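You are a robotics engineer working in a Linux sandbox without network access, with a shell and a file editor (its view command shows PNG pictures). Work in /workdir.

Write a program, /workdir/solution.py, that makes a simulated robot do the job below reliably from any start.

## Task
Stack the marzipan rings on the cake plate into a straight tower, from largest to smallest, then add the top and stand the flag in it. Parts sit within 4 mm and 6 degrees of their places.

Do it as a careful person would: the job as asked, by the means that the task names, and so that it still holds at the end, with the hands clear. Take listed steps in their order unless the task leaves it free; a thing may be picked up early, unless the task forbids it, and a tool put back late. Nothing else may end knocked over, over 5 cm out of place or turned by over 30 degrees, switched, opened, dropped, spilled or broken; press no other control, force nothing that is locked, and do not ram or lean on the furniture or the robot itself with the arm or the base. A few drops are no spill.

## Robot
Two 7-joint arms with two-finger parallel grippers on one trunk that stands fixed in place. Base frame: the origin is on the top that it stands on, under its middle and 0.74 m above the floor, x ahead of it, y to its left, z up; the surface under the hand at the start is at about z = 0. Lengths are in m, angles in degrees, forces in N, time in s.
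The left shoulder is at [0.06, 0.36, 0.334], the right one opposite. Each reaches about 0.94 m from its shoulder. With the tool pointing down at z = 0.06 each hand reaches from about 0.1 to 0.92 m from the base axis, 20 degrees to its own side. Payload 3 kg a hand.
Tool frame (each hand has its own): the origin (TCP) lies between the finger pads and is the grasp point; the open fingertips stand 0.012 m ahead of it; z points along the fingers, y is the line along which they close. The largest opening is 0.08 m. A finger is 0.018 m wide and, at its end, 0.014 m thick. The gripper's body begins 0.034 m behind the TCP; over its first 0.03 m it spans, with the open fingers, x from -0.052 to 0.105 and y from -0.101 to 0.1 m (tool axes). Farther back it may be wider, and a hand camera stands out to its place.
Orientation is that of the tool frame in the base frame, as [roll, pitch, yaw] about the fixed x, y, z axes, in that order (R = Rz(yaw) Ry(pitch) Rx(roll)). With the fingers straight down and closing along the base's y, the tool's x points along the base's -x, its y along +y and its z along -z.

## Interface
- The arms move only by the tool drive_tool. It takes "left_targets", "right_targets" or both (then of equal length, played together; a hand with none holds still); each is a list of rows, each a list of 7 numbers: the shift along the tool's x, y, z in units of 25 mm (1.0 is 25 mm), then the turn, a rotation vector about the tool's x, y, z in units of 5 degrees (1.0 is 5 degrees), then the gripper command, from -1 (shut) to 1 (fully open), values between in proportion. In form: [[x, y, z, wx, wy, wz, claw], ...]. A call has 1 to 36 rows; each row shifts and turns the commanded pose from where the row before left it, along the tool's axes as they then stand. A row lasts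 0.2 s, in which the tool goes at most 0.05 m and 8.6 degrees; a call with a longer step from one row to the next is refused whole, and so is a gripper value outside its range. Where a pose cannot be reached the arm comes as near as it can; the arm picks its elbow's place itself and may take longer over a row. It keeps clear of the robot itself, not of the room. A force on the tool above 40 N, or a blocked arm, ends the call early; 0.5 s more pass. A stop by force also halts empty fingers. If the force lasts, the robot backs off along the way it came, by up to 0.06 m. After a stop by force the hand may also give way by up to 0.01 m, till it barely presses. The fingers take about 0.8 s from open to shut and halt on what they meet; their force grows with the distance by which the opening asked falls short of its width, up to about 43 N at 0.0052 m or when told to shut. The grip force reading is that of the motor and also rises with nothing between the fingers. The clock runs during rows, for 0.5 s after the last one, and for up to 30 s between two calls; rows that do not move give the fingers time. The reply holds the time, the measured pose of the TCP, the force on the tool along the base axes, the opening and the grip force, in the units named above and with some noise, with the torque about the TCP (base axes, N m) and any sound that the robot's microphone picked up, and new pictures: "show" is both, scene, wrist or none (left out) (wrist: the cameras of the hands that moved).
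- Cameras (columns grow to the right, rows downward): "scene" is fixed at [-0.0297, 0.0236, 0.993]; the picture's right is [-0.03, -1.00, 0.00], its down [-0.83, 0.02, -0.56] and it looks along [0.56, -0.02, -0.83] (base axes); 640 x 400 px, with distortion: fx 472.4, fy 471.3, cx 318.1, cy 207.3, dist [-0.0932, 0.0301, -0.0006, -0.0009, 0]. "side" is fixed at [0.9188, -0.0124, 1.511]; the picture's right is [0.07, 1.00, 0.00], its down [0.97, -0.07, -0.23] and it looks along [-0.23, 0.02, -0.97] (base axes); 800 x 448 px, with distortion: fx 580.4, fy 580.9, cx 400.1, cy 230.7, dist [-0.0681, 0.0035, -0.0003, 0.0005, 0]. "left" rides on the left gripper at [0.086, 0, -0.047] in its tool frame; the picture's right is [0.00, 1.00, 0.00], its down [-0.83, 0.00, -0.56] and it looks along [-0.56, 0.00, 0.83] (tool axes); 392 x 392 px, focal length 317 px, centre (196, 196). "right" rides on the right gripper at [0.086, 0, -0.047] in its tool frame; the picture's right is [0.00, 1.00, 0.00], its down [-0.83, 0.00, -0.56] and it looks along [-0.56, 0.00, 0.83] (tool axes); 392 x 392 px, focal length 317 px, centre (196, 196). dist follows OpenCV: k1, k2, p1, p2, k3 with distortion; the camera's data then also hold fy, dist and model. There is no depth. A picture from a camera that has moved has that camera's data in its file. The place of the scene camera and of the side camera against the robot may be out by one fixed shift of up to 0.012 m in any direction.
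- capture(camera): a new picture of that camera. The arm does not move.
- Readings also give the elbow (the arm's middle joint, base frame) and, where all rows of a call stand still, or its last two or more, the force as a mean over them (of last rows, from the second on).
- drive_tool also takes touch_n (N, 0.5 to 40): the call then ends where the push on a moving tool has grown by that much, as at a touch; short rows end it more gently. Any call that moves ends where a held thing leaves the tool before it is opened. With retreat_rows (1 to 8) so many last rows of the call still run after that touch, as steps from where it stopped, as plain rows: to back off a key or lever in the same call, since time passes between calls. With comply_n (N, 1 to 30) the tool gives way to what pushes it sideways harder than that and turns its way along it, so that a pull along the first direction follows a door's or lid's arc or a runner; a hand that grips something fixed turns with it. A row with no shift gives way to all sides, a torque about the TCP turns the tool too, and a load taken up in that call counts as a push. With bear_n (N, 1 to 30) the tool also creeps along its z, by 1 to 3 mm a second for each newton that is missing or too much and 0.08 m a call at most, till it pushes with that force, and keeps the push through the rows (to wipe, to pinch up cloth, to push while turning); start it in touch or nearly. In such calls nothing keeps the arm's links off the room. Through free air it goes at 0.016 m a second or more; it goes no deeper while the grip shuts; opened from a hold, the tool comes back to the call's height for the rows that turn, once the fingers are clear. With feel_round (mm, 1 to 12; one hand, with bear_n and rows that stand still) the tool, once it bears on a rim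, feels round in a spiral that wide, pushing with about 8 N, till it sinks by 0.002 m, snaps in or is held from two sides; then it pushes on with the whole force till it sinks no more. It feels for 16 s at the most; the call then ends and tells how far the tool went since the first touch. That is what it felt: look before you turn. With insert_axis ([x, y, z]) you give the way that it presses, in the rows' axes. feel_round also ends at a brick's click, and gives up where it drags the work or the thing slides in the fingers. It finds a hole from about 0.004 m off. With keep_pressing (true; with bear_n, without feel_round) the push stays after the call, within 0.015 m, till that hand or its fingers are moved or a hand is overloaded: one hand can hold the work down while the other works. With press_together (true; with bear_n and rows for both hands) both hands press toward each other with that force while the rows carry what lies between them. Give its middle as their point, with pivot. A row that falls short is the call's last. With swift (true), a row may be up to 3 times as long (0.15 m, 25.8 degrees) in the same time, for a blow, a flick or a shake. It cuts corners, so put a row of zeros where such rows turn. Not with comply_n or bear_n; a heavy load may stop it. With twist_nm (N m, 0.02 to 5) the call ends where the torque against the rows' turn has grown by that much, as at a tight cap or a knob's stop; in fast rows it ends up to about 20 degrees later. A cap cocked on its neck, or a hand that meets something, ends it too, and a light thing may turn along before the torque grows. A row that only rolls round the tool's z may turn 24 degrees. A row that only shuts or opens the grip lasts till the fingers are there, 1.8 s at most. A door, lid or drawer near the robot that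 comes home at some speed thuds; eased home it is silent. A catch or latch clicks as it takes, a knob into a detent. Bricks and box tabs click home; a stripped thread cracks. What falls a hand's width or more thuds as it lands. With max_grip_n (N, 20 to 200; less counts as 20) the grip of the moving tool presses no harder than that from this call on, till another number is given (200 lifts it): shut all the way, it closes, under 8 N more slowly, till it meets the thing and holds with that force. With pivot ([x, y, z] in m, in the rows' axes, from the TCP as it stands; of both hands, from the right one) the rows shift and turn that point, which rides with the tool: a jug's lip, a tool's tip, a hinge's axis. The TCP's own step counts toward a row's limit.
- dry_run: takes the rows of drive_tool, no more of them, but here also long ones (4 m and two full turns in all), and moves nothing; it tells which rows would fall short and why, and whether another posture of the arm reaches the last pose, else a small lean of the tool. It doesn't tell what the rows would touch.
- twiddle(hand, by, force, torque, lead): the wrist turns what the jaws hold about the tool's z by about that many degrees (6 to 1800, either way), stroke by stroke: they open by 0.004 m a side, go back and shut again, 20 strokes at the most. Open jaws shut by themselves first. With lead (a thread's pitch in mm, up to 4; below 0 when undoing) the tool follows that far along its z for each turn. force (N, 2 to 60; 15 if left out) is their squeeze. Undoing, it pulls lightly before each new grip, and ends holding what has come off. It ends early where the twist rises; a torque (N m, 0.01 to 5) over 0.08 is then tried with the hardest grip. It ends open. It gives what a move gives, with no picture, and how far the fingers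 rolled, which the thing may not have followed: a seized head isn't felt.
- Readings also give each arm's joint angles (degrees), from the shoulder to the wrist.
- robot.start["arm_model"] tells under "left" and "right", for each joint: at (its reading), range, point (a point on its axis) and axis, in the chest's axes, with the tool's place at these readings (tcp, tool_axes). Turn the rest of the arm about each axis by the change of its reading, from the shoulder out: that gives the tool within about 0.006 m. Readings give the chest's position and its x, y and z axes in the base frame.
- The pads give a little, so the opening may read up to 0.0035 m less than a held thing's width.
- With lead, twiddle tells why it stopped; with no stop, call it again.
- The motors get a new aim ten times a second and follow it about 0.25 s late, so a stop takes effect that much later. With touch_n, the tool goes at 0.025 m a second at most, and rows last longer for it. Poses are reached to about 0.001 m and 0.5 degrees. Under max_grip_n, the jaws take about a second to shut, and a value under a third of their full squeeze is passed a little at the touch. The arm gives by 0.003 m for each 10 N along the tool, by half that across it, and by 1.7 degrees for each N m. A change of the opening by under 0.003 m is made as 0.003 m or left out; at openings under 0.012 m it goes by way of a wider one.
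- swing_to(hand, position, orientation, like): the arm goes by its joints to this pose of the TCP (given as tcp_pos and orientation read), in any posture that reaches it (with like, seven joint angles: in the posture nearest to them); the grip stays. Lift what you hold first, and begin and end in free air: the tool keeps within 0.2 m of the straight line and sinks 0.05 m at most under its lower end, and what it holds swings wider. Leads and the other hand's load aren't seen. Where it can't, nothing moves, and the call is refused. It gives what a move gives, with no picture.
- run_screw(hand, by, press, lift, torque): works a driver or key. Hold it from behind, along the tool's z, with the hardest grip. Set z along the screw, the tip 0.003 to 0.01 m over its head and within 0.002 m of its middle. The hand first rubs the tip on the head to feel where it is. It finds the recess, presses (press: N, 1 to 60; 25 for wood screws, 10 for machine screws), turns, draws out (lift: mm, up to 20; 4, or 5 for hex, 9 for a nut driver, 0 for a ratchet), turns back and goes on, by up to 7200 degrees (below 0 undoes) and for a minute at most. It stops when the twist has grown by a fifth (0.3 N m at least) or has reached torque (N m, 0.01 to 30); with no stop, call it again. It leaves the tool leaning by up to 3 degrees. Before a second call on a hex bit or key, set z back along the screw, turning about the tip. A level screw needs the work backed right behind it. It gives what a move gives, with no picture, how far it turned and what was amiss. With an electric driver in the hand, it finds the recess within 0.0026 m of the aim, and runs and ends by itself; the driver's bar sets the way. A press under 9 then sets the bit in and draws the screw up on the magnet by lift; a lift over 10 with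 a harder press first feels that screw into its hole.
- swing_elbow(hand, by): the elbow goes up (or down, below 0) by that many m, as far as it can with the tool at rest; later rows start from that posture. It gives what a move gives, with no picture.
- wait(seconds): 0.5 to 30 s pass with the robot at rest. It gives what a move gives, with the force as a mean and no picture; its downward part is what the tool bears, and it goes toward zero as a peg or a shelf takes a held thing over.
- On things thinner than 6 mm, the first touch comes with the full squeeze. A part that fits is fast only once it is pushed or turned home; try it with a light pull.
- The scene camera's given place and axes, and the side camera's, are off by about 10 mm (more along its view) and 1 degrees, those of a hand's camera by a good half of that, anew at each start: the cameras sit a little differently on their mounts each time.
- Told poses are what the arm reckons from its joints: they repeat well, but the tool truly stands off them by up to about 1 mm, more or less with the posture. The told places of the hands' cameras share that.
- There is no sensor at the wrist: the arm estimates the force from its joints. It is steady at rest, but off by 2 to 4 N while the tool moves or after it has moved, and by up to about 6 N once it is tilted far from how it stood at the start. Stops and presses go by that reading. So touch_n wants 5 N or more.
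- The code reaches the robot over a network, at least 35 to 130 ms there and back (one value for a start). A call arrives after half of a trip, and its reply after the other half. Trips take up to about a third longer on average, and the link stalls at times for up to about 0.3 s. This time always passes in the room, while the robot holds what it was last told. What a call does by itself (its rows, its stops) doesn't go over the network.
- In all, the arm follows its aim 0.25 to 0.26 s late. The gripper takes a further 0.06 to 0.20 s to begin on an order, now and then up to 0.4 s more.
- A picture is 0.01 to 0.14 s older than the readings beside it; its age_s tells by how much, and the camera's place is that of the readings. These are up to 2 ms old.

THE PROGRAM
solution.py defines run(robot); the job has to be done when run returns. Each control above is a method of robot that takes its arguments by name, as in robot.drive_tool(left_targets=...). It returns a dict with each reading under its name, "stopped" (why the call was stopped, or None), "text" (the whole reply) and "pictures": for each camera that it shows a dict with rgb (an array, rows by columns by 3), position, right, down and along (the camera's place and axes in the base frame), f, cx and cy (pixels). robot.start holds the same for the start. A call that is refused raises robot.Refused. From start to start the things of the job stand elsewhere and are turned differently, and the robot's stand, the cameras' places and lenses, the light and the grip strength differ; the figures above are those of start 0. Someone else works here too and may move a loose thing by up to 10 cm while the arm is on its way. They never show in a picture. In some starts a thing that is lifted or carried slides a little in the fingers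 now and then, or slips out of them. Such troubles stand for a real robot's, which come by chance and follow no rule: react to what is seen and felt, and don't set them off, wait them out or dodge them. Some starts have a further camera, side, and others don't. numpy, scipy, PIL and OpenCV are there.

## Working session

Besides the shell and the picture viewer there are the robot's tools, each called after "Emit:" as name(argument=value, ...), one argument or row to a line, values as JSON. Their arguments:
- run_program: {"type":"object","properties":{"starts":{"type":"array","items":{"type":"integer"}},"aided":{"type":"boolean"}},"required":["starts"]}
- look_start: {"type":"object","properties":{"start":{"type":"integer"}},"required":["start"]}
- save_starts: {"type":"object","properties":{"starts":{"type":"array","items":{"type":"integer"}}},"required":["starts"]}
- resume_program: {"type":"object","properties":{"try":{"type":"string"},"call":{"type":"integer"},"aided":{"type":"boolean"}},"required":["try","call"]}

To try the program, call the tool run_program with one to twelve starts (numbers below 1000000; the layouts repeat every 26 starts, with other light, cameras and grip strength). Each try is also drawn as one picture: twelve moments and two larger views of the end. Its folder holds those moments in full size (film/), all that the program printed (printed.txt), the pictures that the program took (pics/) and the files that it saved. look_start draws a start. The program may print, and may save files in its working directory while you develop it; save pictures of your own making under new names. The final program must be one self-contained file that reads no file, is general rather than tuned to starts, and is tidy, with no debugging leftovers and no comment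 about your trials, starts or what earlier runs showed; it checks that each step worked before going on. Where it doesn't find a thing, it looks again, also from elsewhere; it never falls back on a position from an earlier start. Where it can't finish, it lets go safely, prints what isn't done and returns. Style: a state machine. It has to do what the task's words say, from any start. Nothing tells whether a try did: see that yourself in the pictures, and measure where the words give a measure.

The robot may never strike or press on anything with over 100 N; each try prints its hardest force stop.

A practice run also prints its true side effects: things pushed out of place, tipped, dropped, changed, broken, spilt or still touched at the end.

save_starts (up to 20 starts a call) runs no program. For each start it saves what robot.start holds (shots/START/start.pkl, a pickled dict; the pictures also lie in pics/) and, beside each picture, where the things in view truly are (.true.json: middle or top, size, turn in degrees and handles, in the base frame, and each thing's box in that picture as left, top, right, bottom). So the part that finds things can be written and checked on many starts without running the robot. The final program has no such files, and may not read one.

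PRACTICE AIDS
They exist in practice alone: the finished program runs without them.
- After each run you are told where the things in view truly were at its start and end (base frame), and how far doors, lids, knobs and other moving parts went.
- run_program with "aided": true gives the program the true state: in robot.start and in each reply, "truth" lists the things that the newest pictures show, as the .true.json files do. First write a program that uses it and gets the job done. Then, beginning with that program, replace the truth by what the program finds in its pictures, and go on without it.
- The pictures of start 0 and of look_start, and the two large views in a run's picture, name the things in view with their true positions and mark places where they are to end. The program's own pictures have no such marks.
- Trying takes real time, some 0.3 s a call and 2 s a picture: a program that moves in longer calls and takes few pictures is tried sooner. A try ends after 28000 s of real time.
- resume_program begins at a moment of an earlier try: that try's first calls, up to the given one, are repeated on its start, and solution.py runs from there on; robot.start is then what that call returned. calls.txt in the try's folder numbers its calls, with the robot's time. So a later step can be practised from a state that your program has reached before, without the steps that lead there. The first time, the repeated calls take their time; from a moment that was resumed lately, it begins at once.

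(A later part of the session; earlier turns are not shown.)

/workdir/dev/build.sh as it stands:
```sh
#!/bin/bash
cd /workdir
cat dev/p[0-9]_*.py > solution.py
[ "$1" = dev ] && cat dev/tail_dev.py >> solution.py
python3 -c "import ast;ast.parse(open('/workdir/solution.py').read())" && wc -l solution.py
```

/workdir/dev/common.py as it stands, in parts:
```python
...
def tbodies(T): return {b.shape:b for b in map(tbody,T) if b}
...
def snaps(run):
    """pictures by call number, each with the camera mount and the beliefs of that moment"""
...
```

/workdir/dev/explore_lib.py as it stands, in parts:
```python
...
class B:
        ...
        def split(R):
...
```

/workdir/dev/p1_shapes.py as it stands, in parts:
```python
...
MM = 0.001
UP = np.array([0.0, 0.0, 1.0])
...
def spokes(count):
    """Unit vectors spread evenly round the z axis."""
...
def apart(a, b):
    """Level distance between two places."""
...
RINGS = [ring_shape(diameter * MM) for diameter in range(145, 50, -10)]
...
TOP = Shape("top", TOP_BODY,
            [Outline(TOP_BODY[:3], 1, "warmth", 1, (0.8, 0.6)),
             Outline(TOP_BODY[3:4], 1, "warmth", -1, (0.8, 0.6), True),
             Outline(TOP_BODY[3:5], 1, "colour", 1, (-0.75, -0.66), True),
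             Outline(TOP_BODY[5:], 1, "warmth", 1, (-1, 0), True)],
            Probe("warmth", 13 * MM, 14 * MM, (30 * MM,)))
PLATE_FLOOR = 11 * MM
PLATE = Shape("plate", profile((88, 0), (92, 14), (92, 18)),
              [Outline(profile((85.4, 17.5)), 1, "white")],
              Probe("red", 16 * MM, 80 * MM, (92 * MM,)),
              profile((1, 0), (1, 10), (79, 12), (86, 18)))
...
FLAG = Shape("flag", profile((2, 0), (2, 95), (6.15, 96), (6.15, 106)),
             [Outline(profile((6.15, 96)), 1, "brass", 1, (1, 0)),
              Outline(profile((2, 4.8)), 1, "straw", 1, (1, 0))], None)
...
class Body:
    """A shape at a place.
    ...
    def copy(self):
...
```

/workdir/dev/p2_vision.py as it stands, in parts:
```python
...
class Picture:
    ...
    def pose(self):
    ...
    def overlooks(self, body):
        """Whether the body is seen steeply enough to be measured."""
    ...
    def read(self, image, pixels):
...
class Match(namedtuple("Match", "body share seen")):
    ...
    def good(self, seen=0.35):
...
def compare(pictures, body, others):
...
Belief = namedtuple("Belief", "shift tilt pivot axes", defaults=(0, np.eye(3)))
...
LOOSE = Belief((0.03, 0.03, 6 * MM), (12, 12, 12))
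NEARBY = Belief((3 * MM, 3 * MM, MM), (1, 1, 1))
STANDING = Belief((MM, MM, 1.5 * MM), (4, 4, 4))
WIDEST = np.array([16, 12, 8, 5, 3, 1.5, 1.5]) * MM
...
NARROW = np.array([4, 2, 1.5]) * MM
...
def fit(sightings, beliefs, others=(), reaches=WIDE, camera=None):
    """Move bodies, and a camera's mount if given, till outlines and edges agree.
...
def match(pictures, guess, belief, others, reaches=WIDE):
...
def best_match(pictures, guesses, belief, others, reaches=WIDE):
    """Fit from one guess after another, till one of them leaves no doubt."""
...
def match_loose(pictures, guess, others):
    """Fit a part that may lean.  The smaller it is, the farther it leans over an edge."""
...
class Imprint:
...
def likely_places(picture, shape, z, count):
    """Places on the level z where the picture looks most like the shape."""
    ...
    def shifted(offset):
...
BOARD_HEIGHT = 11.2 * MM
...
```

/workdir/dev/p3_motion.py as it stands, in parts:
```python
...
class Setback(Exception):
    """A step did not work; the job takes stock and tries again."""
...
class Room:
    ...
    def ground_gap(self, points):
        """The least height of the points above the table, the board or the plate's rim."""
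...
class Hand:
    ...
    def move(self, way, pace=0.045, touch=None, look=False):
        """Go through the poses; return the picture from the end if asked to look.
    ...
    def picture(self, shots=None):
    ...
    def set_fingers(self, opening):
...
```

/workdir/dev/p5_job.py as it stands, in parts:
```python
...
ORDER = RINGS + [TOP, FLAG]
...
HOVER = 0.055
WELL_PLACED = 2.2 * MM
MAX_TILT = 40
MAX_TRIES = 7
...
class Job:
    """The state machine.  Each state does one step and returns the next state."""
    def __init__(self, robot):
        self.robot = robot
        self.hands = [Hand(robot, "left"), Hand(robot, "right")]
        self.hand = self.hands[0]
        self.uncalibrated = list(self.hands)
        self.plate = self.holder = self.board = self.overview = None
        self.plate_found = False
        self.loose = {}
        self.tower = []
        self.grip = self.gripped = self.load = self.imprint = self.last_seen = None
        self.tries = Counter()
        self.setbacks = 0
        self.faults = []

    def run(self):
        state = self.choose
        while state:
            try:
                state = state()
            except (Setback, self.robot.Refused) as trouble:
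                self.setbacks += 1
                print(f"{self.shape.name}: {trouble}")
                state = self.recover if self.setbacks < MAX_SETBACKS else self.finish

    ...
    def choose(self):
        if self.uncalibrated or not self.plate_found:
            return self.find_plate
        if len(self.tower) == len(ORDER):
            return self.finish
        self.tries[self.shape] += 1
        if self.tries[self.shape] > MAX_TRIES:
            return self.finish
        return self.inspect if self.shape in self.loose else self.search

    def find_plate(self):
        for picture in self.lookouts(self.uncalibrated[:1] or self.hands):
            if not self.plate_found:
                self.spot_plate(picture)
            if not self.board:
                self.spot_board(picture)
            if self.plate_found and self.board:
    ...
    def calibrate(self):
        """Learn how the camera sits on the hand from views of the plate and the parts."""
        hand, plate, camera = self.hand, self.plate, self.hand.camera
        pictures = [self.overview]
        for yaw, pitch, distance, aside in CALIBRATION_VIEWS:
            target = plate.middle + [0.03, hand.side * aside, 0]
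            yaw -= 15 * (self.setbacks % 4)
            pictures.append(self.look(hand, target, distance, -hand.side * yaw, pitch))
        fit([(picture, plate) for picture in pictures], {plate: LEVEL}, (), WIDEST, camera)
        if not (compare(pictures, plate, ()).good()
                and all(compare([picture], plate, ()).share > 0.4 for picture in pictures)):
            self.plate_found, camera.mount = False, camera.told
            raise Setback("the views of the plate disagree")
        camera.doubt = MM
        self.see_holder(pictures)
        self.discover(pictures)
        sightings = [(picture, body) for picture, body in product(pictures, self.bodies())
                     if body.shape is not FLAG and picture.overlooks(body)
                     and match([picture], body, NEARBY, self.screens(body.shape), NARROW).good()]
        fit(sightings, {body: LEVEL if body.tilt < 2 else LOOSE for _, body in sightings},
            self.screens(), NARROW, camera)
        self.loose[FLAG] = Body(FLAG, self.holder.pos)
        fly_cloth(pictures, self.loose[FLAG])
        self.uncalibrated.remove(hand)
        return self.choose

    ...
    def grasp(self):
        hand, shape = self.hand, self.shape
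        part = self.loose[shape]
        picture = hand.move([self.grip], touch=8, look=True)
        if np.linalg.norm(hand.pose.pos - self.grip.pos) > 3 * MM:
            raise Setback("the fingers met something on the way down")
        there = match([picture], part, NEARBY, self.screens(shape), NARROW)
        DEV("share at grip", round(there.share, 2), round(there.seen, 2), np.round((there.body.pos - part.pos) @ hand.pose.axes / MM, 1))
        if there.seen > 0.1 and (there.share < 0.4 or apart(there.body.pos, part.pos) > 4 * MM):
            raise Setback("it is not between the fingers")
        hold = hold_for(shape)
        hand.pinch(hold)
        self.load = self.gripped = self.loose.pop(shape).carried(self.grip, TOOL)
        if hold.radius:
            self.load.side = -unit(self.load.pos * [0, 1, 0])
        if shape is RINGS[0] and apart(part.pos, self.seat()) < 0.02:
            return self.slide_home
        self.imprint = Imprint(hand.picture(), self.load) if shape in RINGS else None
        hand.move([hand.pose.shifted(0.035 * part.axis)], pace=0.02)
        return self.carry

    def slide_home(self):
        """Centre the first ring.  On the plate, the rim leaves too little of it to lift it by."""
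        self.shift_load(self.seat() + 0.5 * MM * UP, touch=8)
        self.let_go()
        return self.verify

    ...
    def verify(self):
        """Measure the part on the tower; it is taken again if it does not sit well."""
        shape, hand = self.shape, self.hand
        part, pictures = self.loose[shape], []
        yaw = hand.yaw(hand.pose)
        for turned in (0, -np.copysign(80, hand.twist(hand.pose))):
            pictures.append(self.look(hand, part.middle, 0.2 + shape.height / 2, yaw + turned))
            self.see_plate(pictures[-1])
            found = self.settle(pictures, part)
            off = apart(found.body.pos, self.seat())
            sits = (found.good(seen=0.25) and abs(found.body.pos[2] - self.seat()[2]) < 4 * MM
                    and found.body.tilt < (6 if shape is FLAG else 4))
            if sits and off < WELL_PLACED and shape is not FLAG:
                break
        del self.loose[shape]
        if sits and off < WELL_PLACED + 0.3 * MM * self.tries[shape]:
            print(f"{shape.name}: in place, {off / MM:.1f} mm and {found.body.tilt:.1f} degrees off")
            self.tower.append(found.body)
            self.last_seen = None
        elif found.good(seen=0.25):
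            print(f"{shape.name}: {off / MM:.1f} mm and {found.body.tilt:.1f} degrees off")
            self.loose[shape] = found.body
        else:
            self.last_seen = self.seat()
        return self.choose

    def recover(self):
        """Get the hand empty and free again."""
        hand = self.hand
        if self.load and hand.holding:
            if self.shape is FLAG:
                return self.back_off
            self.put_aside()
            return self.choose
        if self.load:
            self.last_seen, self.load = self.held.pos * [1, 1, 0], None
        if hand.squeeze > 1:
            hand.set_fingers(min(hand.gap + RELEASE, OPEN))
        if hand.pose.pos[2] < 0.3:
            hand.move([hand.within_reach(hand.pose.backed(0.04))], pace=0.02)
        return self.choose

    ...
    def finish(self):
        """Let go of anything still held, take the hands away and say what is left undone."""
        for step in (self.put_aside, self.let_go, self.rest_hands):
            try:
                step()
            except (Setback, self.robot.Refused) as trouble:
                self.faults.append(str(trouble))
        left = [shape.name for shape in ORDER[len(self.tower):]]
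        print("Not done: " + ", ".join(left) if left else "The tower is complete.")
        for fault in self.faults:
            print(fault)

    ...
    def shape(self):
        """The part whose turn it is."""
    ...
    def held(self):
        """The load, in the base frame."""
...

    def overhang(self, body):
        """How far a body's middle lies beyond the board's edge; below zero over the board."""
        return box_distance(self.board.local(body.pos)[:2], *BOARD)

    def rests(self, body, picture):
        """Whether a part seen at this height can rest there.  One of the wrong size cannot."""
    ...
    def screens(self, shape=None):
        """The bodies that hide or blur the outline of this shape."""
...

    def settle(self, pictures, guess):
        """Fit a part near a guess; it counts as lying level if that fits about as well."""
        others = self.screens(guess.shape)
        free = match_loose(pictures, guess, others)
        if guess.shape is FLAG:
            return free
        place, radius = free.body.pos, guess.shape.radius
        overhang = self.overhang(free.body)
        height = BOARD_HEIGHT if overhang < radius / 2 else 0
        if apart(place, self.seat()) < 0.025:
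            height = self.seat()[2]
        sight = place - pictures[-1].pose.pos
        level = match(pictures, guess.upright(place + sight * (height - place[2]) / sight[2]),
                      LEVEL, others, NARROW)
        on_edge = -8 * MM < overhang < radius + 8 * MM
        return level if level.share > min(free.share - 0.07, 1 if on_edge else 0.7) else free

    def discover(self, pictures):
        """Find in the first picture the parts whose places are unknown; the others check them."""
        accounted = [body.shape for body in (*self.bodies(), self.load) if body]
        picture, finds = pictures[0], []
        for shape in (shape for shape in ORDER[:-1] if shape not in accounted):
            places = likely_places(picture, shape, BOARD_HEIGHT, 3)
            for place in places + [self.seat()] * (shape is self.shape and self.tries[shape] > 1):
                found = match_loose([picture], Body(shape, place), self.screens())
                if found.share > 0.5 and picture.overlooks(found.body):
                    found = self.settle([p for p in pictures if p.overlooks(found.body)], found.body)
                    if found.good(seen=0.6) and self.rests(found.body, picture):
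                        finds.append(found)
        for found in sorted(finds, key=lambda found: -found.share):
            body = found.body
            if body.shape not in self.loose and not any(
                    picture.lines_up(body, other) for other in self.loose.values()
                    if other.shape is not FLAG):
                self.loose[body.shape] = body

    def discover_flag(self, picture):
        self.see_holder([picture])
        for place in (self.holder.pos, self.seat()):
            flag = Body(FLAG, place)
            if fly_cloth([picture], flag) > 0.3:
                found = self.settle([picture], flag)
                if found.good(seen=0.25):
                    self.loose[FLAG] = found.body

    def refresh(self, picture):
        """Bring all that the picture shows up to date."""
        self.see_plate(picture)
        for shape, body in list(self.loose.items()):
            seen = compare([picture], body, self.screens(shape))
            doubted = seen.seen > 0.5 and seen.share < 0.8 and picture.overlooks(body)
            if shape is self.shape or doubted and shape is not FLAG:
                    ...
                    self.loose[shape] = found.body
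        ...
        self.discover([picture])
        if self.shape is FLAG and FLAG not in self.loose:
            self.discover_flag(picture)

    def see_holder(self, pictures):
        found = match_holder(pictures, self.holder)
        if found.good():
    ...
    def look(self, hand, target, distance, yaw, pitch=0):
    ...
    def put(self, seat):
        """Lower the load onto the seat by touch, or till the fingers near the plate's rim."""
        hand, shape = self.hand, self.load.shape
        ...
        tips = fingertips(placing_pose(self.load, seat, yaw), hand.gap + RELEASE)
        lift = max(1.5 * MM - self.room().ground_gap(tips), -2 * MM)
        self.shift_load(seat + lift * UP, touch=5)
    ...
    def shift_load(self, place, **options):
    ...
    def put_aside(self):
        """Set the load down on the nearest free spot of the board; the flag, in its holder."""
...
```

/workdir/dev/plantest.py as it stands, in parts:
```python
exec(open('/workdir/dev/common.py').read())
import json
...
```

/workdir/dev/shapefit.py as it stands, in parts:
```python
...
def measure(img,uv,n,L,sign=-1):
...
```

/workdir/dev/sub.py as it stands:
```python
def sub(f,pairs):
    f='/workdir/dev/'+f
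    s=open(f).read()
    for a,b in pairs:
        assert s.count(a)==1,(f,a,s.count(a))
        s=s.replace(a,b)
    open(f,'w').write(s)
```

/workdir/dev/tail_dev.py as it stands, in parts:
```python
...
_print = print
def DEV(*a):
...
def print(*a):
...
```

```bash
cd /workdir; for f in runs/0{13,14,15,16,17,18,19,20,21,22}_*/dev.txt; do grep -H -B2 "slipped" $f | grep -v "TEST DROP" | cut -c1-330 ; done 2>/dev/null | grep -v "^--" | head -70; ls runs | wc -l; ls runs | cut -c1-3 | uniq -c
```

```text
runs/022_start49/dev.txt-   [45] t=126.1 cpu=0.1 carry 125 mm ring r 13 p=[0.5852, -0.1455, 0.111] o=[179.8, 0.1, -124.5] F=[-1.0, -0.3, -0.5] gap=0.0172 12.2 q=[10, 23, 12, 124, -8, 34, -28]  held true [-0.1 53.7  7.2] tilt 0 est [ 0.  53.   6.5]
runs/022_start49/dev.txt-   [46] t=127.6 cpu=0.0 carry 125 mm ring r 3 p=[0.5852, -0.1456, 0.111] o=[179.8, 0.1, -124.5] F=[-1.0, -0.2, 0.2] gap=0.0252 0.0 q=[10, 23, 12, 124, -8, 34, -28]  held true [-0.  53.5 81.2] tilt 10 est [ 0.  53.   6.5]
runs/022_start49/dev.txt:125 mm ring: it slipped out of the fingers
runs/022_start49/dev.txt-   [81] t=209.8 cpu=0.2 carry 105 mm ring r 4 p=[0.4456, -0.1584, 0.0924] o=[179.9, 0.2, -110.1] F=[-0.6, 0.8, -1.6] gap=0.0172 11.7 q=[14, 10, 13, 150, -6, 20, -38]  held true [-0.5 43.4  6.5] tilt 0 est [ 0.  43.   6.5]
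runs/022_start49/dev.txt-   [82] t=211.3 cpu=0.0 carry 105 mm ring r 3 p=[0.4456, -0.1583, 0.0924] o=[179.9, 0.2, -110.1] F=[-0.8, 0.7, -1.0] gap=0.0251 0.0 q=[14, 10, 13, 150, -6, 20, -38]  held true [-0.2 43.3 72.5] tilt 0 est [ 0.  43.   6.5]
runs/022_start49/dev.txt:105 mm ring: it slipped out of the fingers
runs/022_start49/dev.txt-   [130] t=317.9 cpu=0.2 carry 75 mm ring l 9 p=[0.6596, 0.2703, 0.1571] o=[179.9, 0.2, 129.1] F=[0.5, 0.6, -0.9] gap=0.0175 13.6 q=[11, 23, -3, 115, 2, 42, -44]  held true [  0.2 -27.7   6.1] tilt 0 est [ -0.  -28.    6.5]
runs/022_start49/dev.txt-   [131] t=319.4 cpu=0.0 carry 75 mm ring l 3 p=[0.6596, 0.2703, 0.1571] o=[179.9, 0.2, 129.1] F=[0.4, 0.3, -0.4] gap=0.0256 0.0 q=[11, 23, -3, 115, 2, 42, -44]  held true [  0.7 -27.9 137. ] tilt 0 est [ -0.  -28.    6.5]
runs/022_start49/dev.txt:75 mm ring: it slipped out of the fingers
runs/022_start49/dev.txt-   [153] t=369.7 cpu=0.3 carry 65 mm ring r 16 p=[0.4678, 0.0315, 0.2262] o=[180.0, 0.1, -105.3] F=[-0.9, -0.7, 0.4] gap=0.0608 9.7 q=[22, 11, 22, 122, -5, 48, -27]  held true [ 0.4 -0.3  7.2] tilt 0 est [0.  0.  6.5]
runs/022_start49/dev.txt-   [154] t=371.1 cpu=0.0 carry 65 mm ring r 3 p=[0.4679, 0.0314, 0.2261] o=[180.0, 0.1, -105.3] F=[-0.9, -0.6, 0.8] gap=0.0689 0.0 q=[22, 11, 22, 122, -5, 48, -27]  held true [ 0.5 -0.2 59.1] tilt 0 est [0.  0.  6.5]
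runs/022_start49/dev.txt:65 mm ring: it slipped out of the fingers
runs/022_start50/dev.txt-   [19] t=69.4 cpu=0.1 carry 145 mm ring r 11 p=[0.4871, -0.3039, 0.0933] o=[179.8, 0.2, -149.9] F=[-0.5, -1.2, -0.7] gap=0.0167 13.9 q=[2, 9, 5, 150, -2, 20, -22]  held true [ 1.1 64.1  8.5] tilt 0 est [-0.  63.   8.5]
runs/022_start50/dev.txt-   [20] t=70.8 cpu=0.0 carry 145 mm ring r 3 p=[0.4871, -0.3041, 0.0934] o=[179.9, 0.2, -149.9] F=[-0.6, -1.8, 0.1] gap=0.0251 0.1 q=[2, 9, 5, 150, -2, 20, -22]  held true [ 0.9 62.8 63.5] tilt 8 est [-0.  63.   8.5]
runs/022_start50/dev.txt:145 mm ring: it slipped out of the fingers
runs/022_start50/dev.txt-   [157] t=386.9 cpu=0.4 carry top l 6 p=[0.6195, 0.0001, 0.1357] o=[179.8, -21.0, 130.2] F=[-1.6, 2.0, -0.1] gap=0.0388 13.9 q=[37, 46, -4, 76, -3, 78, -15]  held true [0.6 0.1 5.3] tilt 0 est [1.3 0.  4.5]
runs/022_start50/dev.txt-   [158] t=388.4 cpu=0.0 carry top l 3 p=[0.6195, 0.0001, 0.1356] o=[179.8, -21.0, 130.2] F=[-1.6, 2.1, 0.2] gap=0.0467 0.0 q=[37, 46, -4, 76, -3, 78, -15]  held true [-37.7  -0.3 105.1] tilt 0 est [1.3 0.  4.5]
runs/022_start50/dev.txt:top: it slipped out of the fingers
runs/022_start51/dev.txt-   [19] t=66.9 cpu=0.1 carry 145 mm ring r 14 p=[0.4534, -0.3052, 0.1837] o=[179.9, 0.0, -138.1] F=[0.2, -1.3, 0.8] gap=0.0173 7.2 q=[4, -10, 4, 156, 2, 35, -35]  held true [-1.4 63.5  9.8] tilt 0 est [ 0.  63.   8.5]
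runs/022_start51/dev.txt-   [20] t=68.2 cpu=0.0 carry 145 mm ring r 3 p=[0.4534, -0.3053, 0.1837] o=[179.9, 0.0, -138.1] F=[0.3, -1.3, 1.8] gap=0.0254 0.2 q=[4, -10, 4, 156, 2, 35, -35]  held true [  1.3  61.8 151.8] tilt 10 est [ 0.  63.   8.5]
runs/022_start51/dev.txt:145 mm ring: it slipped out of the fingers
runs/022_start51/dev.txt-   [42] t=117.2 cpu=0.1 carry 135 mm ring l 4 p=[0.4699, 0.151, 0.0764] o=[-179.9, 0.3, 109.8] F=[0.1, -0.2, -2.2] gap=0.0173 9.4 q=[18, 16, 8, 145, -5, 20, -40]  held true [ -0.5 -57.5   6.5] tilt 0 est [ -0.  -58.    6.5]
runs/022_start51/dev.txt-   [43] t=118.8 cpu=0.0 carry 135 mm ring l 3 p=[0.4699, 0.151, 0.0765] o=[-179.9, 0.3, 109.8] F=[0.0, -0.3, -1.1] gap=0.0254 0.0 q=[18, 16, 8, 145, -5, 20, -40]  held true [ -0.3 -57.4  56.6] tilt 0 est [ -0.  -58.    6.5]
runs/022_start51/dev.txt:135 mm ring: it slipped out of the fingers
runs/022_start51/dev.txt-   [78] t=195.0 cpu=0.1 carry 115 mm ring l 14 p=[0.4841, 0.1148, 0.1259] o=[-179.6, 0.3, 136.6] F=[-0.5, 1.4, -1.4] gap=0.0173 8.8 q=[27, 11, 3, 140, 0, 29, -13]  held true [ -0.6 -47.3   7.2] tilt 0 est [ -0.  -48.    6.5]
runs/022_start51/dev.txt-   [79] t=196.4 cpu=0.0 carry 115 mm ring l 3 p=[0.484, 0.1148, 0.1259] o=[179.9, 0.4, 136.6] F=[-0.7, 1.1, -0.4] gap=0.0252 0.1 q=[27, 11, 3, 140, -1, 29, -12]  held true [  1.4 -46.   95.8] tilt 10 est [ -0.  -48.    6.5]
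runs/022_start51/dev.txt:115 mm ring: it slipped out of the fingers
runs/022_start52/dev.txt-   [84] t=223.5 cpu=0.3 carry 95 mm ring l 16 p=[0.4677, 0.1351, 0.1563] o=[-177.0, 2.9, 137.2] F=[1.3, 0.3, -0.9] gap=0.017 16.2 q=[23, 3, 6, 145, 7, 30, -20]  held true [-0.6 38.   6.4] tilt 4 est [ 0.  38.   6.5]
runs/022_start52/dev.txt-   [85] t=224.9 cpu=0.0 carry 95 mm ring l 3 p=[0.4677, 0.1352, 0.1563] o=[-177.0, 3.0, 137.2] F=[1.2, 0.1, -0.2] gap=0.025 0.2 q=[23, 3, 6, 145, 7, 30, -20]  held true [  5.4  43.9 134.1] tilt 0 est [ 0.  38.   6.5]
runs/022_start52/dev.txt:95 mm ring: it slipped out of the fingers
runs/022_start52/dev.txt-   [108] t=279.6 cpu=0.2 carry 85 mm ring r 6 p=[0.4854, -0.1603, 0.1393] o=[179.9, 0.1, -109.6] F=[1.6, 1.7, 1.5] gap=0.0173 17.0 q=[14, 7, 11, 143, -2, 30, -44]  held true [ -0.5 -33.4   7.2] tilt 0 est [  0.  -33.    6.5]
runs/022_start52/dev.txt-   [109] t=281.0 cpu=0.0 carry 85 mm ring r 3 p=[0.4854, -0.1603, 0.1393] o=[179.9, 0.1, -109.6] F=[1.5, 1.7, 1.9] gap=0.0253 0.1 q=[14, 7, 11, 143, -2, 30, -44]  held true [ -0.3 -33.6 119.2] tilt 0 est [  0.  -33.    6.5]
runs/022_start52/dev.txt:85 mm ring: it slipped out of the fingers
runs/022_start52/dev.txt-   [115] t=298.0 cpu=0.0 grasp 85 mm ring r 3 p=[0.4854, -0.1605, 0.0269] o=[-179.8, 0.1, -109.9] F=[0.6, 0.3, 3.5] gap=0.0173 14.8 q=[17, 25, 6, 141, -11, 14, -37] 
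runs/022_start52/dev.txt-   [117] t=299.7 cpu=0.1 grasp 85 mm ring r 5 p=[0.4858, -0.1604, 0.0618] o=[-179.8, 0.1, -109.9] F=[0.5, 0.2, -0.3] gap=0.015 0.0 q=[15, 19, 8, 142, -9, 19, -39] stopped in row 5 (right hand): the held thing left the tool; the commanded pose is now the measured one held true [ -1.7 -27.1  41.9] tilt 0 e
runs/022_start52/dev.txt:85 mm ring: it slipped out of the fingers
runs/022_start52/dev.txt-   [139] t=349.0 cpu=0.4 carry 75 mm ring l 4 p=[0.5612, 0.2105, 0.0744] o=[-180.0, 0.3, 119.9] F=[0.8, 0.9, -0.2] gap=0.0173 17.4 q=[13, 23, 4, 132, -3, 25, -42]  held true [-1.5 27.7  6.4] tilt 0 est [-0.  28.   6.5]
runs/022_start52/dev.txt-   [140] t=350.2 cpu=0.0 carry 75 mm ring l 3 p=[0.5612, 0.2105, 0.0743] o=[-180.0, 0.3, 119.9] F=[0.8, 0.8, 0.0] gap=0.0253 0.0 q=[13, 23, 4, 132, -3, 25, -42]  held true [-1.2 27.7 54.3] tilt 0 est [-0.  28.   6.5]
runs/022_start52/dev.txt:75 mm ring: it slipped out of the fingers
runs/022_start53/dev.txt-   [32] t=98.6 cpu=0.1 carry 135 mm ring l 11 p=[0.555, 0.044, 0.108] o=[-179.8, 0.0, 134.3] F=[-1.3, 1.1, 1.3] gap=0.0168 8.3 q=[25, 26, 8, 119, -6, 35, -10]  held true [ -0.7 -58.    7.2] tilt 0 est [ -0.  -58.    6.5]
runs/022_start53/dev.txt-   [33] t=100.1 cpu=0.0 carry 135 mm ring l 3 p=[0.5551, 0.0441, 0.108] o=[-179.8, 0.1, 134.8] F=[-2.5, 1.2, 1.2] gap=0.0249 0.0 q=[25, 26, 8, 119, -5, 35, -9]  held true [ -0.1 -57.9  60.2] tilt 0 est [ -0.  -58.    6.5]
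runs/022_start53/dev.txt:135 mm ring: it slipped out of the fingers
runs/022_start53/dev.txt-   [90] t=246.0 cpu=0.1 carry 105 mm ring r 11 p=[0.5216, -0.167, 0.1379] o=[180.0, 0.1, -120.1] F=[-0.7, -1.2, -1.9] gap=0.0171 8.9 q=[17, 11, 5, 138, -2, 32, -36]  held true [-0.2 43.6  6.9] tilt 0 est [ 0.  43.   6.5]
runs/022_start53/dev.txt-   [91] t=247.4 cpu=0.0 carry 105 mm ring r 3 p=[0.5216, -0.1671, 0.1379] o=[180.0, 0.1, -120.1] F=[-0.7, -1.2, -1.2] gap=0.0249 0.0 q=[17, 11, 5, 138, -2, 32, -36]  held true [-1.000e-01  4.360e+01  1.179e+02] tilt 0 est [ 0.  43.   6.5]
runs/022_start53/dev.txt:105 mm ring: it slipped out of the fingers
runs/022_start53/dev.txt-   [126] t=325.0 cpu=0.2 carry 85 mm ring r 9 p=[0.6364, -0.2089, 0.1551] o=[179.4, 0.0, -119.9] F=[-1.1, -0.6, -0.1] gap=0.0171 12.4 q=[13, 22, 2, 117, 0, 42, -45]  held true [-0.5 33.   6.4] tilt 0 est [ 0.  33.   6.5]
runs/022_start53/dev.txt-   [127] t=326.9 cpu=0.0 carry 85 mm ring r 3 p=[0.6363, -0.2085, 0.1547] o=[179.7, -0.1, -120.0] F=[-0.1, -0.2, -0.8] gap=0.0252 0.1 q=[13, 22, 2, 117, -1, 42, -45]  held true [ -0.7  33.4 134.9] tilt 0 est [ 0.  33.   6.5]
runs/022_start53/dev.txt:85 mm ring: it slipped out of the fingers
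runs/022_start53/dev.txt-   [162] t=411.4 cpu=0.3 carry 65 mm ring r 10 p=[0.7054, -0.1286, 0.1856] o=[-180.0, 0.0, -120.2] F=[-0.2, -0.4, 0.0] gap=0.0612 11.6 q=[16, 33, 4, 94, -3, 53, -38]  held true [0.5 0.1 6.6] tilt 0 est [0.  0.  6.5]
runs/022_start53/dev.txt-   [163] t=412.9 cpu=0.0 carry 65 mm ring r 3 p=[0.7054, -0.1287, 0.1855] o=[-180.0, 0.0, -120.2] F=[-0.2, -0.4, 0.3] gap=0.069 0.1 q=[16, 33, 4, 94, -3, 53, -38]  held true [  0.5   0.2 165.5] tilt 0 est [0.  0.  6.5]
runs/022_start53/dev.txt:65 mm ring: it slipped out of the fingers
runs/022_start54/dev.txt-   [19] t=72.8 cpu=0.1 carry 145 mm ring r 23 p=[0.5124, -0.0767, 0.1404] o=[179.8, 0.3, -150.3] F=[-0.1, 0.5, 1.1] gap=0.0174 7.0 q=[14, 16, 18, 131, -8, 34, 8]  held true [ 0.2 63.  12.6] tilt 3 est [-0.  63.   8.5]
runs/022_start54/dev.txt-   [20] t=74.2 cpu=0.0 carry 145 mm ring r 3 p=[0.5124, -0.0767, 0.1405] o=[179.8, 0.3, -150.3] F=[0.1, 0.2, 2.3] gap=0.0254 0.1 q=[14, 16, 18, 131, -8, 34, 8]  held true [  0.7  62.7 109.7] tilt 0 est [-0.  63.   8.5]
runs/022_start54/dev.txt:145 mm ring: it slipped out of the fingers
runs/022_start54/dev.txt-   [51] t=145.1 cpu=0.1 carry 125 mm ring r 18 p=[0.4575, -0.0216, 0.1229] o=[179.8, 0.1, -135.4] F=[1.8, -1.0, -0.8] gap=0.017 6.0 q=[24, 16, 16, 133, -8, 31, 1]  held true [ -0.4 -53.    7.7] tilt 1 est [  0.  -53.    6.5]
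runs/022_start54/dev.txt-   [52] t=146.5 cpu=0.0 carry 125 mm ring r 3 p=[0.4575, -0.0217, 0.1229] o=[179.7, 0.2, -135.4] F=[1.9, -1.2, 0.0] gap=0.0251 0.0 q=[24, 16, 16, 133, -8, 31, 1]  held true [ -0.3 -53.2  57.6] tilt 0 est [  0.  -53.    6.5]
runs/022_start54/dev.txt:125 mm ring: it slipped out of the fingers
runs/022_start54/dev.txt-   [101] t=259.3 cpu=0.1 grasp 95 mm ring l 3 p=[0.672, 0.3915, 0.0267] o=[179.9, 0.3, 139.5] F=[1.0, -0.8, 0.6] gap=0.0174 7.7 q=[4, 39, -7, 111, 9, 30, -49] 
runs/022_start54/dev.txt-   [103] t=260.9 cpu=0.1 grasp 95 mm ring l 5 p=[0.672, 0.3917, 0.0617] o=[179.9, 0.3, 139.6] F=[0.7, 0.3, 0.0] gap=0.0146 0.0 q=[6, 35, -8, 113, 9, 33, -50] stopped in row 5 (left hand): the held thing left the tool; the commanded pose is now the measured one held true [  2.3 -31.6  41.6] tilt 0 est [ -
runs/022_start54/dev.txt:95 mm ring: it slipped out of the fingers
runs/022_start54/dev.txt-   [112] t=282.5 cpu=0.2 carry 95 mm ring l 20 p=[0.5066, 0.0069, 0.1778] o=[-179.8, 0.0, 135.0] F=[0.5, 0.3, -1.1] gap=0.0174 8.6 q=[40, 16, -2, 123, 1, 42, -7]  held true [ -0.2 -37.8   6.9] tilt 0 est [ -0.  -38.    6.5]
runs/022_start54/dev.txt-   [113] t=283.9 cpu=0.0 carry 95 mm ring l 3 p=[0.5067, 0.007, 0.1779] o=[-179.8, 0.0, 135.1] F=[0.4, 0.3, -0.6] gap=0.0254 0.1 q=[40, 16, -2, 123, 1, 42, -7]  held true [ -0.9 -37.   62. ] tilt 0 est [ -0.  -38.    6.5]
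runs/022_start54/dev.txt:95 mm ring: it slipped out of the fingers
76
      1 003
      1 004
      1 005
      1 006
      1 007
     12 008
      4 009
      4 010
      4 011
      8 012
      4 013
      1 014
      1 015
      1 016
      1 017
      1 018
      8 019
     12 020
      4 021
      6 022
```

```bash
cd /workdir; cat > /tmp/nf.py <<'E'
exec(open('/workdir/dev/common.py').read())
for run,ns,sh in (('022_start49',(157,158,162,163,167,168),RINGS[8]),('022_start54',range(114,128),RINGS[5])):
    S=snaps(run)
    for n in ns:
        if n not in S: continue
        p=S[n]; B=p.before; pl=B[PLATE]; i=ORDER.index(sh)
        seat=pl.pos+UP*(PLATE_FLOOR+i*.017)
        others=[b for b in B.values() if b.shape not in (PLATE,sh)]
        f=match_loose([p],Body(sh,seat),others)
        T=tbodies(p.truth)
        print(run,n,round(f.share,2),round(f.seen,2),p.overlooks(f.body),((f.body.pos-T[sh].pos)*1000) if sh in T else None,round(f.body.tilt,1))
E
python3 /tmp/nf.py
```

```text
022_start49 157 0.98 0.48 True [ 1.52  0.24 -1.  ] 0.9
022_start49 158 1.0 0.31 True [0.8  0.58 0.23] 1.6
022_start49 162 0.0 0.0 False [-5.4   4.82 -0.24] 0.0
022_start49 163 0.97 0.46 True [0.73 0.95 0.5 ] 1.0
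022_start49 167 0.0 0.0 False [-4.39  4.44 -0.25] 0.0
022_start49 168 1.0 0.11 True [ 0.83  0.23 -0.25] 1.0
022_start54 116 1.0 0.49 True [ 0.22  0.51 -0.12] 0.2
022_start54 118 1.0 0.22 True [-1.18  0.18 -1.34] 2.8
022_start54 120 0.97 0.33 True [-0.11  0.18 -1.56] 0.6
022_start54 122 0.0 0.0 True [-2.08 -1.44 -0.4 ] 0.0
022_start54 123 1.0 0.39 True [0.31 1.57 0.94] 1.2
022_start54 124 0.0 0.0 False [-1.48 -0.53 -0.4 ] 0.0
022_start54 125 0.0 0.0 False [-1.48 -0.53 -0.4 ] 0.0
022_start54 127 0.0 0.0 True [-1.48 -0.53 -0.4 ] 0.0
```

```bash
cd /workdir/dev; cp -r /workdir/dev /workdir/dev_bak_022; cat > /tmp/e1.py <<'E'
from sub import sub
sub('p2_vision.py',[("STANDING = Belief(", "STACKED = Belief((4 * MM, 4 * MM, 0.3 * MM), (0.2, 0.2, 0.2))\nSTANDING = Belief(")])
sub('p5_job.py',[
("WELL_PLACED = 2.2 * MM\n","DROP = 0.7 * MM\nWELL_PLACED = 2.4 * MM\nASKEW = 3.3 * MM\n"),
("""        self.tower = []
""","""        self.tower = []
        self.sound = 0
        self.survey_due = False
"""),
("""                self.setbacks += 1
""","""                self.setbacks += 1
                self.survey_due = bool(self.tower)
"""),
("""        if len(self.tower) == len(ORDER):
            return self.finish
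        self.tries[self.shape] += 1
        if self.tries[self.shape] > MAX_TRIES:
            return self.finish
        return self.inspect if self.shape in self.loose else self.search
""","""        if len(self.tower) == len(ORDER):
            return self.finish
        part = self.loose.get(self.shape)
        if part and self.survey_due:
            return self.survey
        if self.sound < len(self.tower) and part and not self.on_tower(part):
            part = self.tower.pop()
            self.loose[part.shape] = part
        self.tries[self.shape] += 1
        if self.tries[self.shape] > MAX_TRIES:
            return self.finish
        return self.inspect if part else self.search
"""),
("""                    return self.inspect
            self.loose""","""                    return self.survey if self.survey_due else self.inspect
            self.loose"""),
("""        return self.carry

    def slide_home""","""        return self.carry if self.sound == len(self.tower) else self.clear_away

    def slide_home"""),
("""        self.shift_load(self.seat() + 0.5 * MM * UP, touch=8)""","""        self.shift_load(self.seat() + DROP * UP, touch=8)"""),
("""        if sits and off < WELL_PLACED + 0.3 * MM * self.tries[shape]:
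""","""        if sits and off < (WELL_PLACED if self.tries[shape] < 4 else ASKEW):
"""),
("""            self.last_seen = None
        elif""","""            self.sound, self.last_seen = len(self.tower), None
            self.survey_due = shape is TOP
        elif"""),
("""    def recover(self):""",'''    def survey(self):
        """Measure the tower by its flanks.  It is taken down to the lowest part that is askew."""
        hand, bodies = self.hand, [body.copy() for body in (self.plate, *self.tower)]
        plate, *parts = bodies
        pictures = [self.look(hand, (plate.pos + self.seat()) / 2, 0.29, -hand.side * yaw, -18)
                    for yaw in (45, 105, 165)]
        others = parts + list(self.loose.values())
        fit(list(product(pictures, bodies)), dict.fromkeys(bodies, STACKED), others)
        for level, part in enumerate(parts):
            found = compare(pictures, part, [other for other in others if other is not part])
            DEV("survey", part.shape.name, np.round((part.pos - plate.pos)[:2] / MM, 1), round(found.share, 2), round(found.seen, 2))
            if found.good(seen=0.05) and apart(part.pos, plate.pos) > ASKEW:
                print(f"{part.shape.name}: has moved, {apart(part.pos, plate.pos) / MM:.1f} mm off")
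                self.tower[level] = part
                self.sound = min(self.sound, level)
        self.survey_due = False
        return self.choose

    def clear_away(self):
        self.put_aside()
        return self.choose

    def recover(self):'''),
("""            if self.shape is FLAG:
                return self.back_off
            self.put_aside()
            return self.choose
""","""            return self.back_off if self.shape is FLAG else self.clear_away
"""),
("""        left = [shape.name for shape in ORDER[len(self.tower):]]""","""        left = [shape.name for shape in ORDER[self.sound:]]"""),
("""    def overhang(self, body):""","""    def on_tower(self, body):
        return apart(body.pos, self.plate.pos) < PLATE.radius and body.lowest > self.seat()[2] - 0.025

    def overhang(self, body):"""),
("""            for place in places + [self.seat()] * (shape is self.shape and self.tries[shape] > 1):
""","""            if shape is self.shape and self.tries[shape] > 1:
                places += [self.seat(), *(self.seat() + 0.012 * spokes(6))]
            for place in places:
"""),
("""                    if found.good(seen=0.6) and self.rests(found.body, picture):
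""","""                    in_view = 0.3 if self.on_tower(found.body) else 0.6
                    if found.good(in_view) and self.rests(found.body, picture):
"""),
("""ground_gap(tips), -2 * MM)""","""ground_gap(tips), DROP)"""),
('''"""Lower the load onto the seat by touch, or till the fingers near the plate's rim."""''',
 '''"""Lower the load almost onto the seat and let go.  Pressed, the rings would creep."""'''),
])
E
python3 /tmp/e1.py 2>&1 || (cp /tmp/e1.py ./_e.py; python3 _e.py; rm _e.py); ./build.sh dev
cat > /tmp/fp.py <<'E'
exec(open('/workdir/dev/common.py').read())
# false finds of the next ring on top of the tower
for run in sys.argv[1:]:
    S=snaps(run); out=[]
    for n,p in S.items():
        if not p.tag.startswith('verify'): continue
        nm=p.tag.split(' ',1)[1]; i=[s.name for s in ORDER].index(nm)+1
        if i>10: continue
        sh=ORDER[i]; B=p.after; seat=B[PLATE].pos+UP*(PLATE_FLOOR+i*.017)
        others=[b for b in B.values() if b.shape not in (PLATE,sh)]
        F=[match_loose([p],Body(sh,pl),others) for pl in [seat,*(seat+.012*spokes(6))]]
        F=[f for f in F if f.share>.6]
        if F:
            f=max(F,key=lambda f:f.seen); out.append(f'{sh.name[:3]}:{f.share:.2f}/{f.seen:.2f}')
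    print(run,out)
E
cd /workdir; python3 /tmp/fp.py 020_start0 020_start29 020_start31 020_start40
```

```text
Traceback (most recent call last):
  File "/tmp/e1.py", line 1, in <module>
    from sub import sub
ModuleNotFoundError: No module named 'sub'
1662 solution.py
020_start0 ['125:0.87/0.57', '115:0.90/0.56', '105:0.95/0.50', '105:0.88/0.50', '95 :0.93/0.49', '85 :0.93/0.47', '75 :0.95/0.49', '65 :0.83/0.40', '55 :0.88/0.38', 'top:0.71/0.70']
020_start29 ['125:0.90/0.57', '115:0.90/0.53', '105:0.93/0.52', '95 :0.92/0.46', '85 :0.99/0.49', '75 :0.73/0.47', '65 :0.84/0.43', '55 :0.64/0.57', 'top:0.66/0.69']
020_start31 ['125:0.87/0.59', '115:0.89/0.55', '105:0.89/0.51', '105:0.91/0.46', '105:0.92/0.51', '95 :0.85/0.49', '85 :0.91/0.43', '75 :0.88/0.42', '65 :0.84/0.43', '55 :0.78/0.33', 'top:0.70/0.70']
020_start40 ['125:0.85/0.58', '115:0.89/0.55', '105:0.95/0.51', '95 :0.93/0.49', '85 :0.99/0.49', '75 :0.89/0.50', '65 :0.89/0.46', '55 :0.88/0.46', 'top:0.64/0.69']
```

```bash
cd /workdir; cat > /tmp/fp2.py <<'E'
exec(open('/workdir/dev/common.py').read())
for run in sys.argv[1:]:
    S=snaps(run); out=[]
    for n,p in S.items():
        if not p.tag.startswith(('search','inspect','verify')): continue
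        nm=p.tag.split(' ',1)[1]; i=[s.name for s in ORDER].index(nm)
        if i<1 or i>10: continue
        B=p.before; top=B[ORDER[i-1]]
        if not p.overlooks(top): continue
        others=[b for b in B.values() if b.shape not in (PLATE,ORDER[i],top.shape)]
        f=match([p],top,NEARBY,others,NARROW)
        if f.seen>.25: out.append(f'{"V" if p.tag.startswith("verify") else ""}{n}:{f.share:.2f}/{f.seen:.2f}')
    print(run,' '.join(out))
E
python3 /tmp/fp2.py 020_start0 020_start29 020_start31 020_start40 022_start49 022_start5{0,1,2,3,4}
```

```text
020_start0 V37:0.42/1.00 V50:0.19/0.53 V63:0.15/0.50 V64:0.12/0.51 V77:0.15/0.50 V90:0.24/0.45 V103:0.31/0.48 V116:0.23/0.48 V130:0.25/0.48 V143:0.29/0.49 V157:0.31/0.48 V158:0.26/0.46 159:0.23/0.48 160:0.29/0.52 V171:0.31/0.47
020_start29 V38:0.43/1.00 V51:0.17/0.51 V64:0.21/0.51 V77:0.29/0.48 V90:0.21/0.48 V103:0.23/0.48 V119:0.41/0.49 V132:0.31/0.43 V145:0.39/0.49 V156:0.29/0.47
020_start31 V37:0.46/1.00 V50:0.21/0.53 V63:0.18/0.51 V64:0.13/0.50 66:0.26/0.51 67:0.13/0.35 V77:0.18/0.50 V89:0.26/0.49 V102:0.18/0.43 V115:0.26/0.48 V128:0.27/0.42 V141:0.29/0.48 V154:0.36/0.46 V166:0.25/0.47
020_start40 V37:0.40/1.00 V50:0.18/0.53 V63:0.21/0.51 V76:0.22/0.50 V89:0.20/0.48 V102:0.24/0.47 V115:0.27/0.48 V128:0.24/0.47 V141:0.26/0.49 V152:0.22/0.47
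022_start49 V37:0.45/1.00 V60:0.16/0.54 V73:0.17/0.50 V96:0.27/0.50 V109:0.27/0.48 V122:0.37/0.48 V145:0.24/0.49 157:0.19/0.44 158:0.24/0.36 163:0.19/0.48 172:0.20/0.51 173:0.30/0.36 178:0.26/0.48
022_start50 V47:0.30/1.00 V60:0.18/0.53 V73:0.16/0.50 V86:0.17/0.49 V99:0.36/0.45 V112:0.19/0.48 V125:0.30/0.48 V138:0.26/0.49 V151:0.26/0.49 V171:0.31/0.48
022_start51 45:0.96/0.46 V57:0.49/1.00 V70:0.25/0.53 81:0.99/0.28 V93:0.27/0.49 V106:0.16/0.48 V119:0.25/0.48 V132:0.22/0.47 V145:0.33/0.48 V158:0.28/0.47 V171:0.33/0.49 V183:0.28/0.49
022_start52 V37:0.49/1.00 V50:0.25/0.53 V63:0.19/0.50 V76:0.23/0.49 V99:0.23/0.42 V100:0.25/0.48 V131:0.24/0.48 V154:0.25/0.48 V168:0.25/0.48 V181:0.33/0.50 V193:0.19/0.49
022_start53 35:0.48/1.00 36:0.72/0.96 38:0.55/1.00 40:0.45/0.33 41:0.70/0.97 42:0.47/1.00 43:0.46/0.56 V53:0.48/1.00 V66:0.14/0.53 V79:0.15/0.51 V105:0.23/0.49 V118:0.16/0.48 V141:0.25/0.49 V154:0.36/0.49 V177:0.24/0.50 V190:0.26/0.51 V202:0.17/0.48
022_start54 V43:0.42/1.00 54:0.80/0.54 56:0.86/0.41 58:0.78/0.62 59:0.75/0.53 60:0.76/0.40 V70:0.19/0.53 V83:0.21/0.50 V96:0.16/0.50 116:0.18/0.48 118:0.18/0.27 120:0.19/0.40 123:0.25/0.44 128:0.33/0.45 131:0.17/0.47 133:0.19/0.27 135:0.27/0.42 138:0.27/0.44 143:0.29/0.44
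```

```bash
cd /workdir/dev; cat > _e.py <<'E'
from sub import sub
sub('p5_job.py',[
("""                self.survey_due = bool(self.tower)
""",""),
("""        hand = self.hand
        if self.load and hand.holding:
""","""        hand = self.hand
        if self.load and self.tower:
            self.survey_due = True
        if self.load and hand.holding:
"""),
("""            places = likely_places(picture, shape, BOARD_HEIGHT, 3)
            if shape is self.shape and self.tries[shape] > 1:
                places += [self.seat(), *(self.seat() + 0.012 * spokes(6))]
            for place in places:
""","""            for place in likely_places(picture, shape, BOARD_HEIGHT, 3):
"""),
("""                    in_view = 0.3 if self.on_tower(found.body) else 0.6
                    if found.good(in_view) and self.rests(found.body, picture):
""","""                    if found.good(seen=0.6) and self.rests(found.body, picture):
"""),
("""    def discover_flag(self, picture):""",'''    def discover_on_tower(self, picture):
        """Find the part where it has fallen onto the tower and hides the part below."""
        below, seat = self.tower[-1], self.seat()
        if not picture.overlooks(below) or self.measure([picture], below).share > 0.7:
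            return
        guesses = [Body(self.shape, place) for place in (seat, *(seat + 0.012 * spokes(6)))]
        found = self.settle([picture], best_match([picture], guesses, LOOSE, self.screens()).body)
        if found.good(seen=0.3) and self.rests(found.body, picture):
            self.loose[self.shape] = found.body

    def discover_flag(self, picture):'''),
("""        if self.shape is FLAG and FLAG not in self.loose:
            self.discover_flag(picture)
""","""        if self.shape is FLAG and FLAG not in self.loose:
            self.discover_flag(picture)
        elif self.shape not in self.loose and self.tower:
            self.discover_on_tower(picture)
"""),
("""    def settle(self, pictures, guess):""",'''    def measure(self, pictures, body):
        """Fit a body that is known to within a few millimetres."""
        return match(pictures, body, NEARBY, self.screens(body.shape), NARROW)

    def settle(self, pictures, guess):'''),
("""and match([picture], body, NEARBY, self.screens(body.shape), NARROW).good()]""","""and self.measure([picture], body).good()]"""),
("""there = match([picture], part, NEARBY, self.screens(shape), NARROW)""","""there = self.measure([picture], part)"""),
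])
E
python3 _e.py; rm _e.py
cat > extra_towerdrop.py <<'E'

_put = Job.put
_rng = None
_dropped = set()
def _dropping(self, seat):
    global _rng
    if _rng is None:
        _rng = np.random.default_rng(int(abs(self.robot.start['left_tcp_pos'][0] + self.robot.start['right_tcp_pos'][1]) * 1e4))
    hand = self.hand
    if self.shape is not FLAG and self.shape not in _dropped and _rng.random() < 0.3 and apart(seat, self.seat()) < 1e-3:
        _dropped.add(self.shape)
        off = spokes(36)[_rng.integers(36)] * _rng.uniform(0, 0.03)
        hand.move([hand.pose.shifted(off - UP * _rng.uniform(0, 0.03))], 0.035)
        _print('TEST DROP', self.shape.name, np.round((self.held.pos - seat) * 1000))
        hand.set_fingers(hand.gap + 0.008)
        raise Setback("it slipped out of the fingers")
    return _put(self, seat)
Job.put = _dropping
E
./build.sh dev
```

```text
1675 solution.py
```

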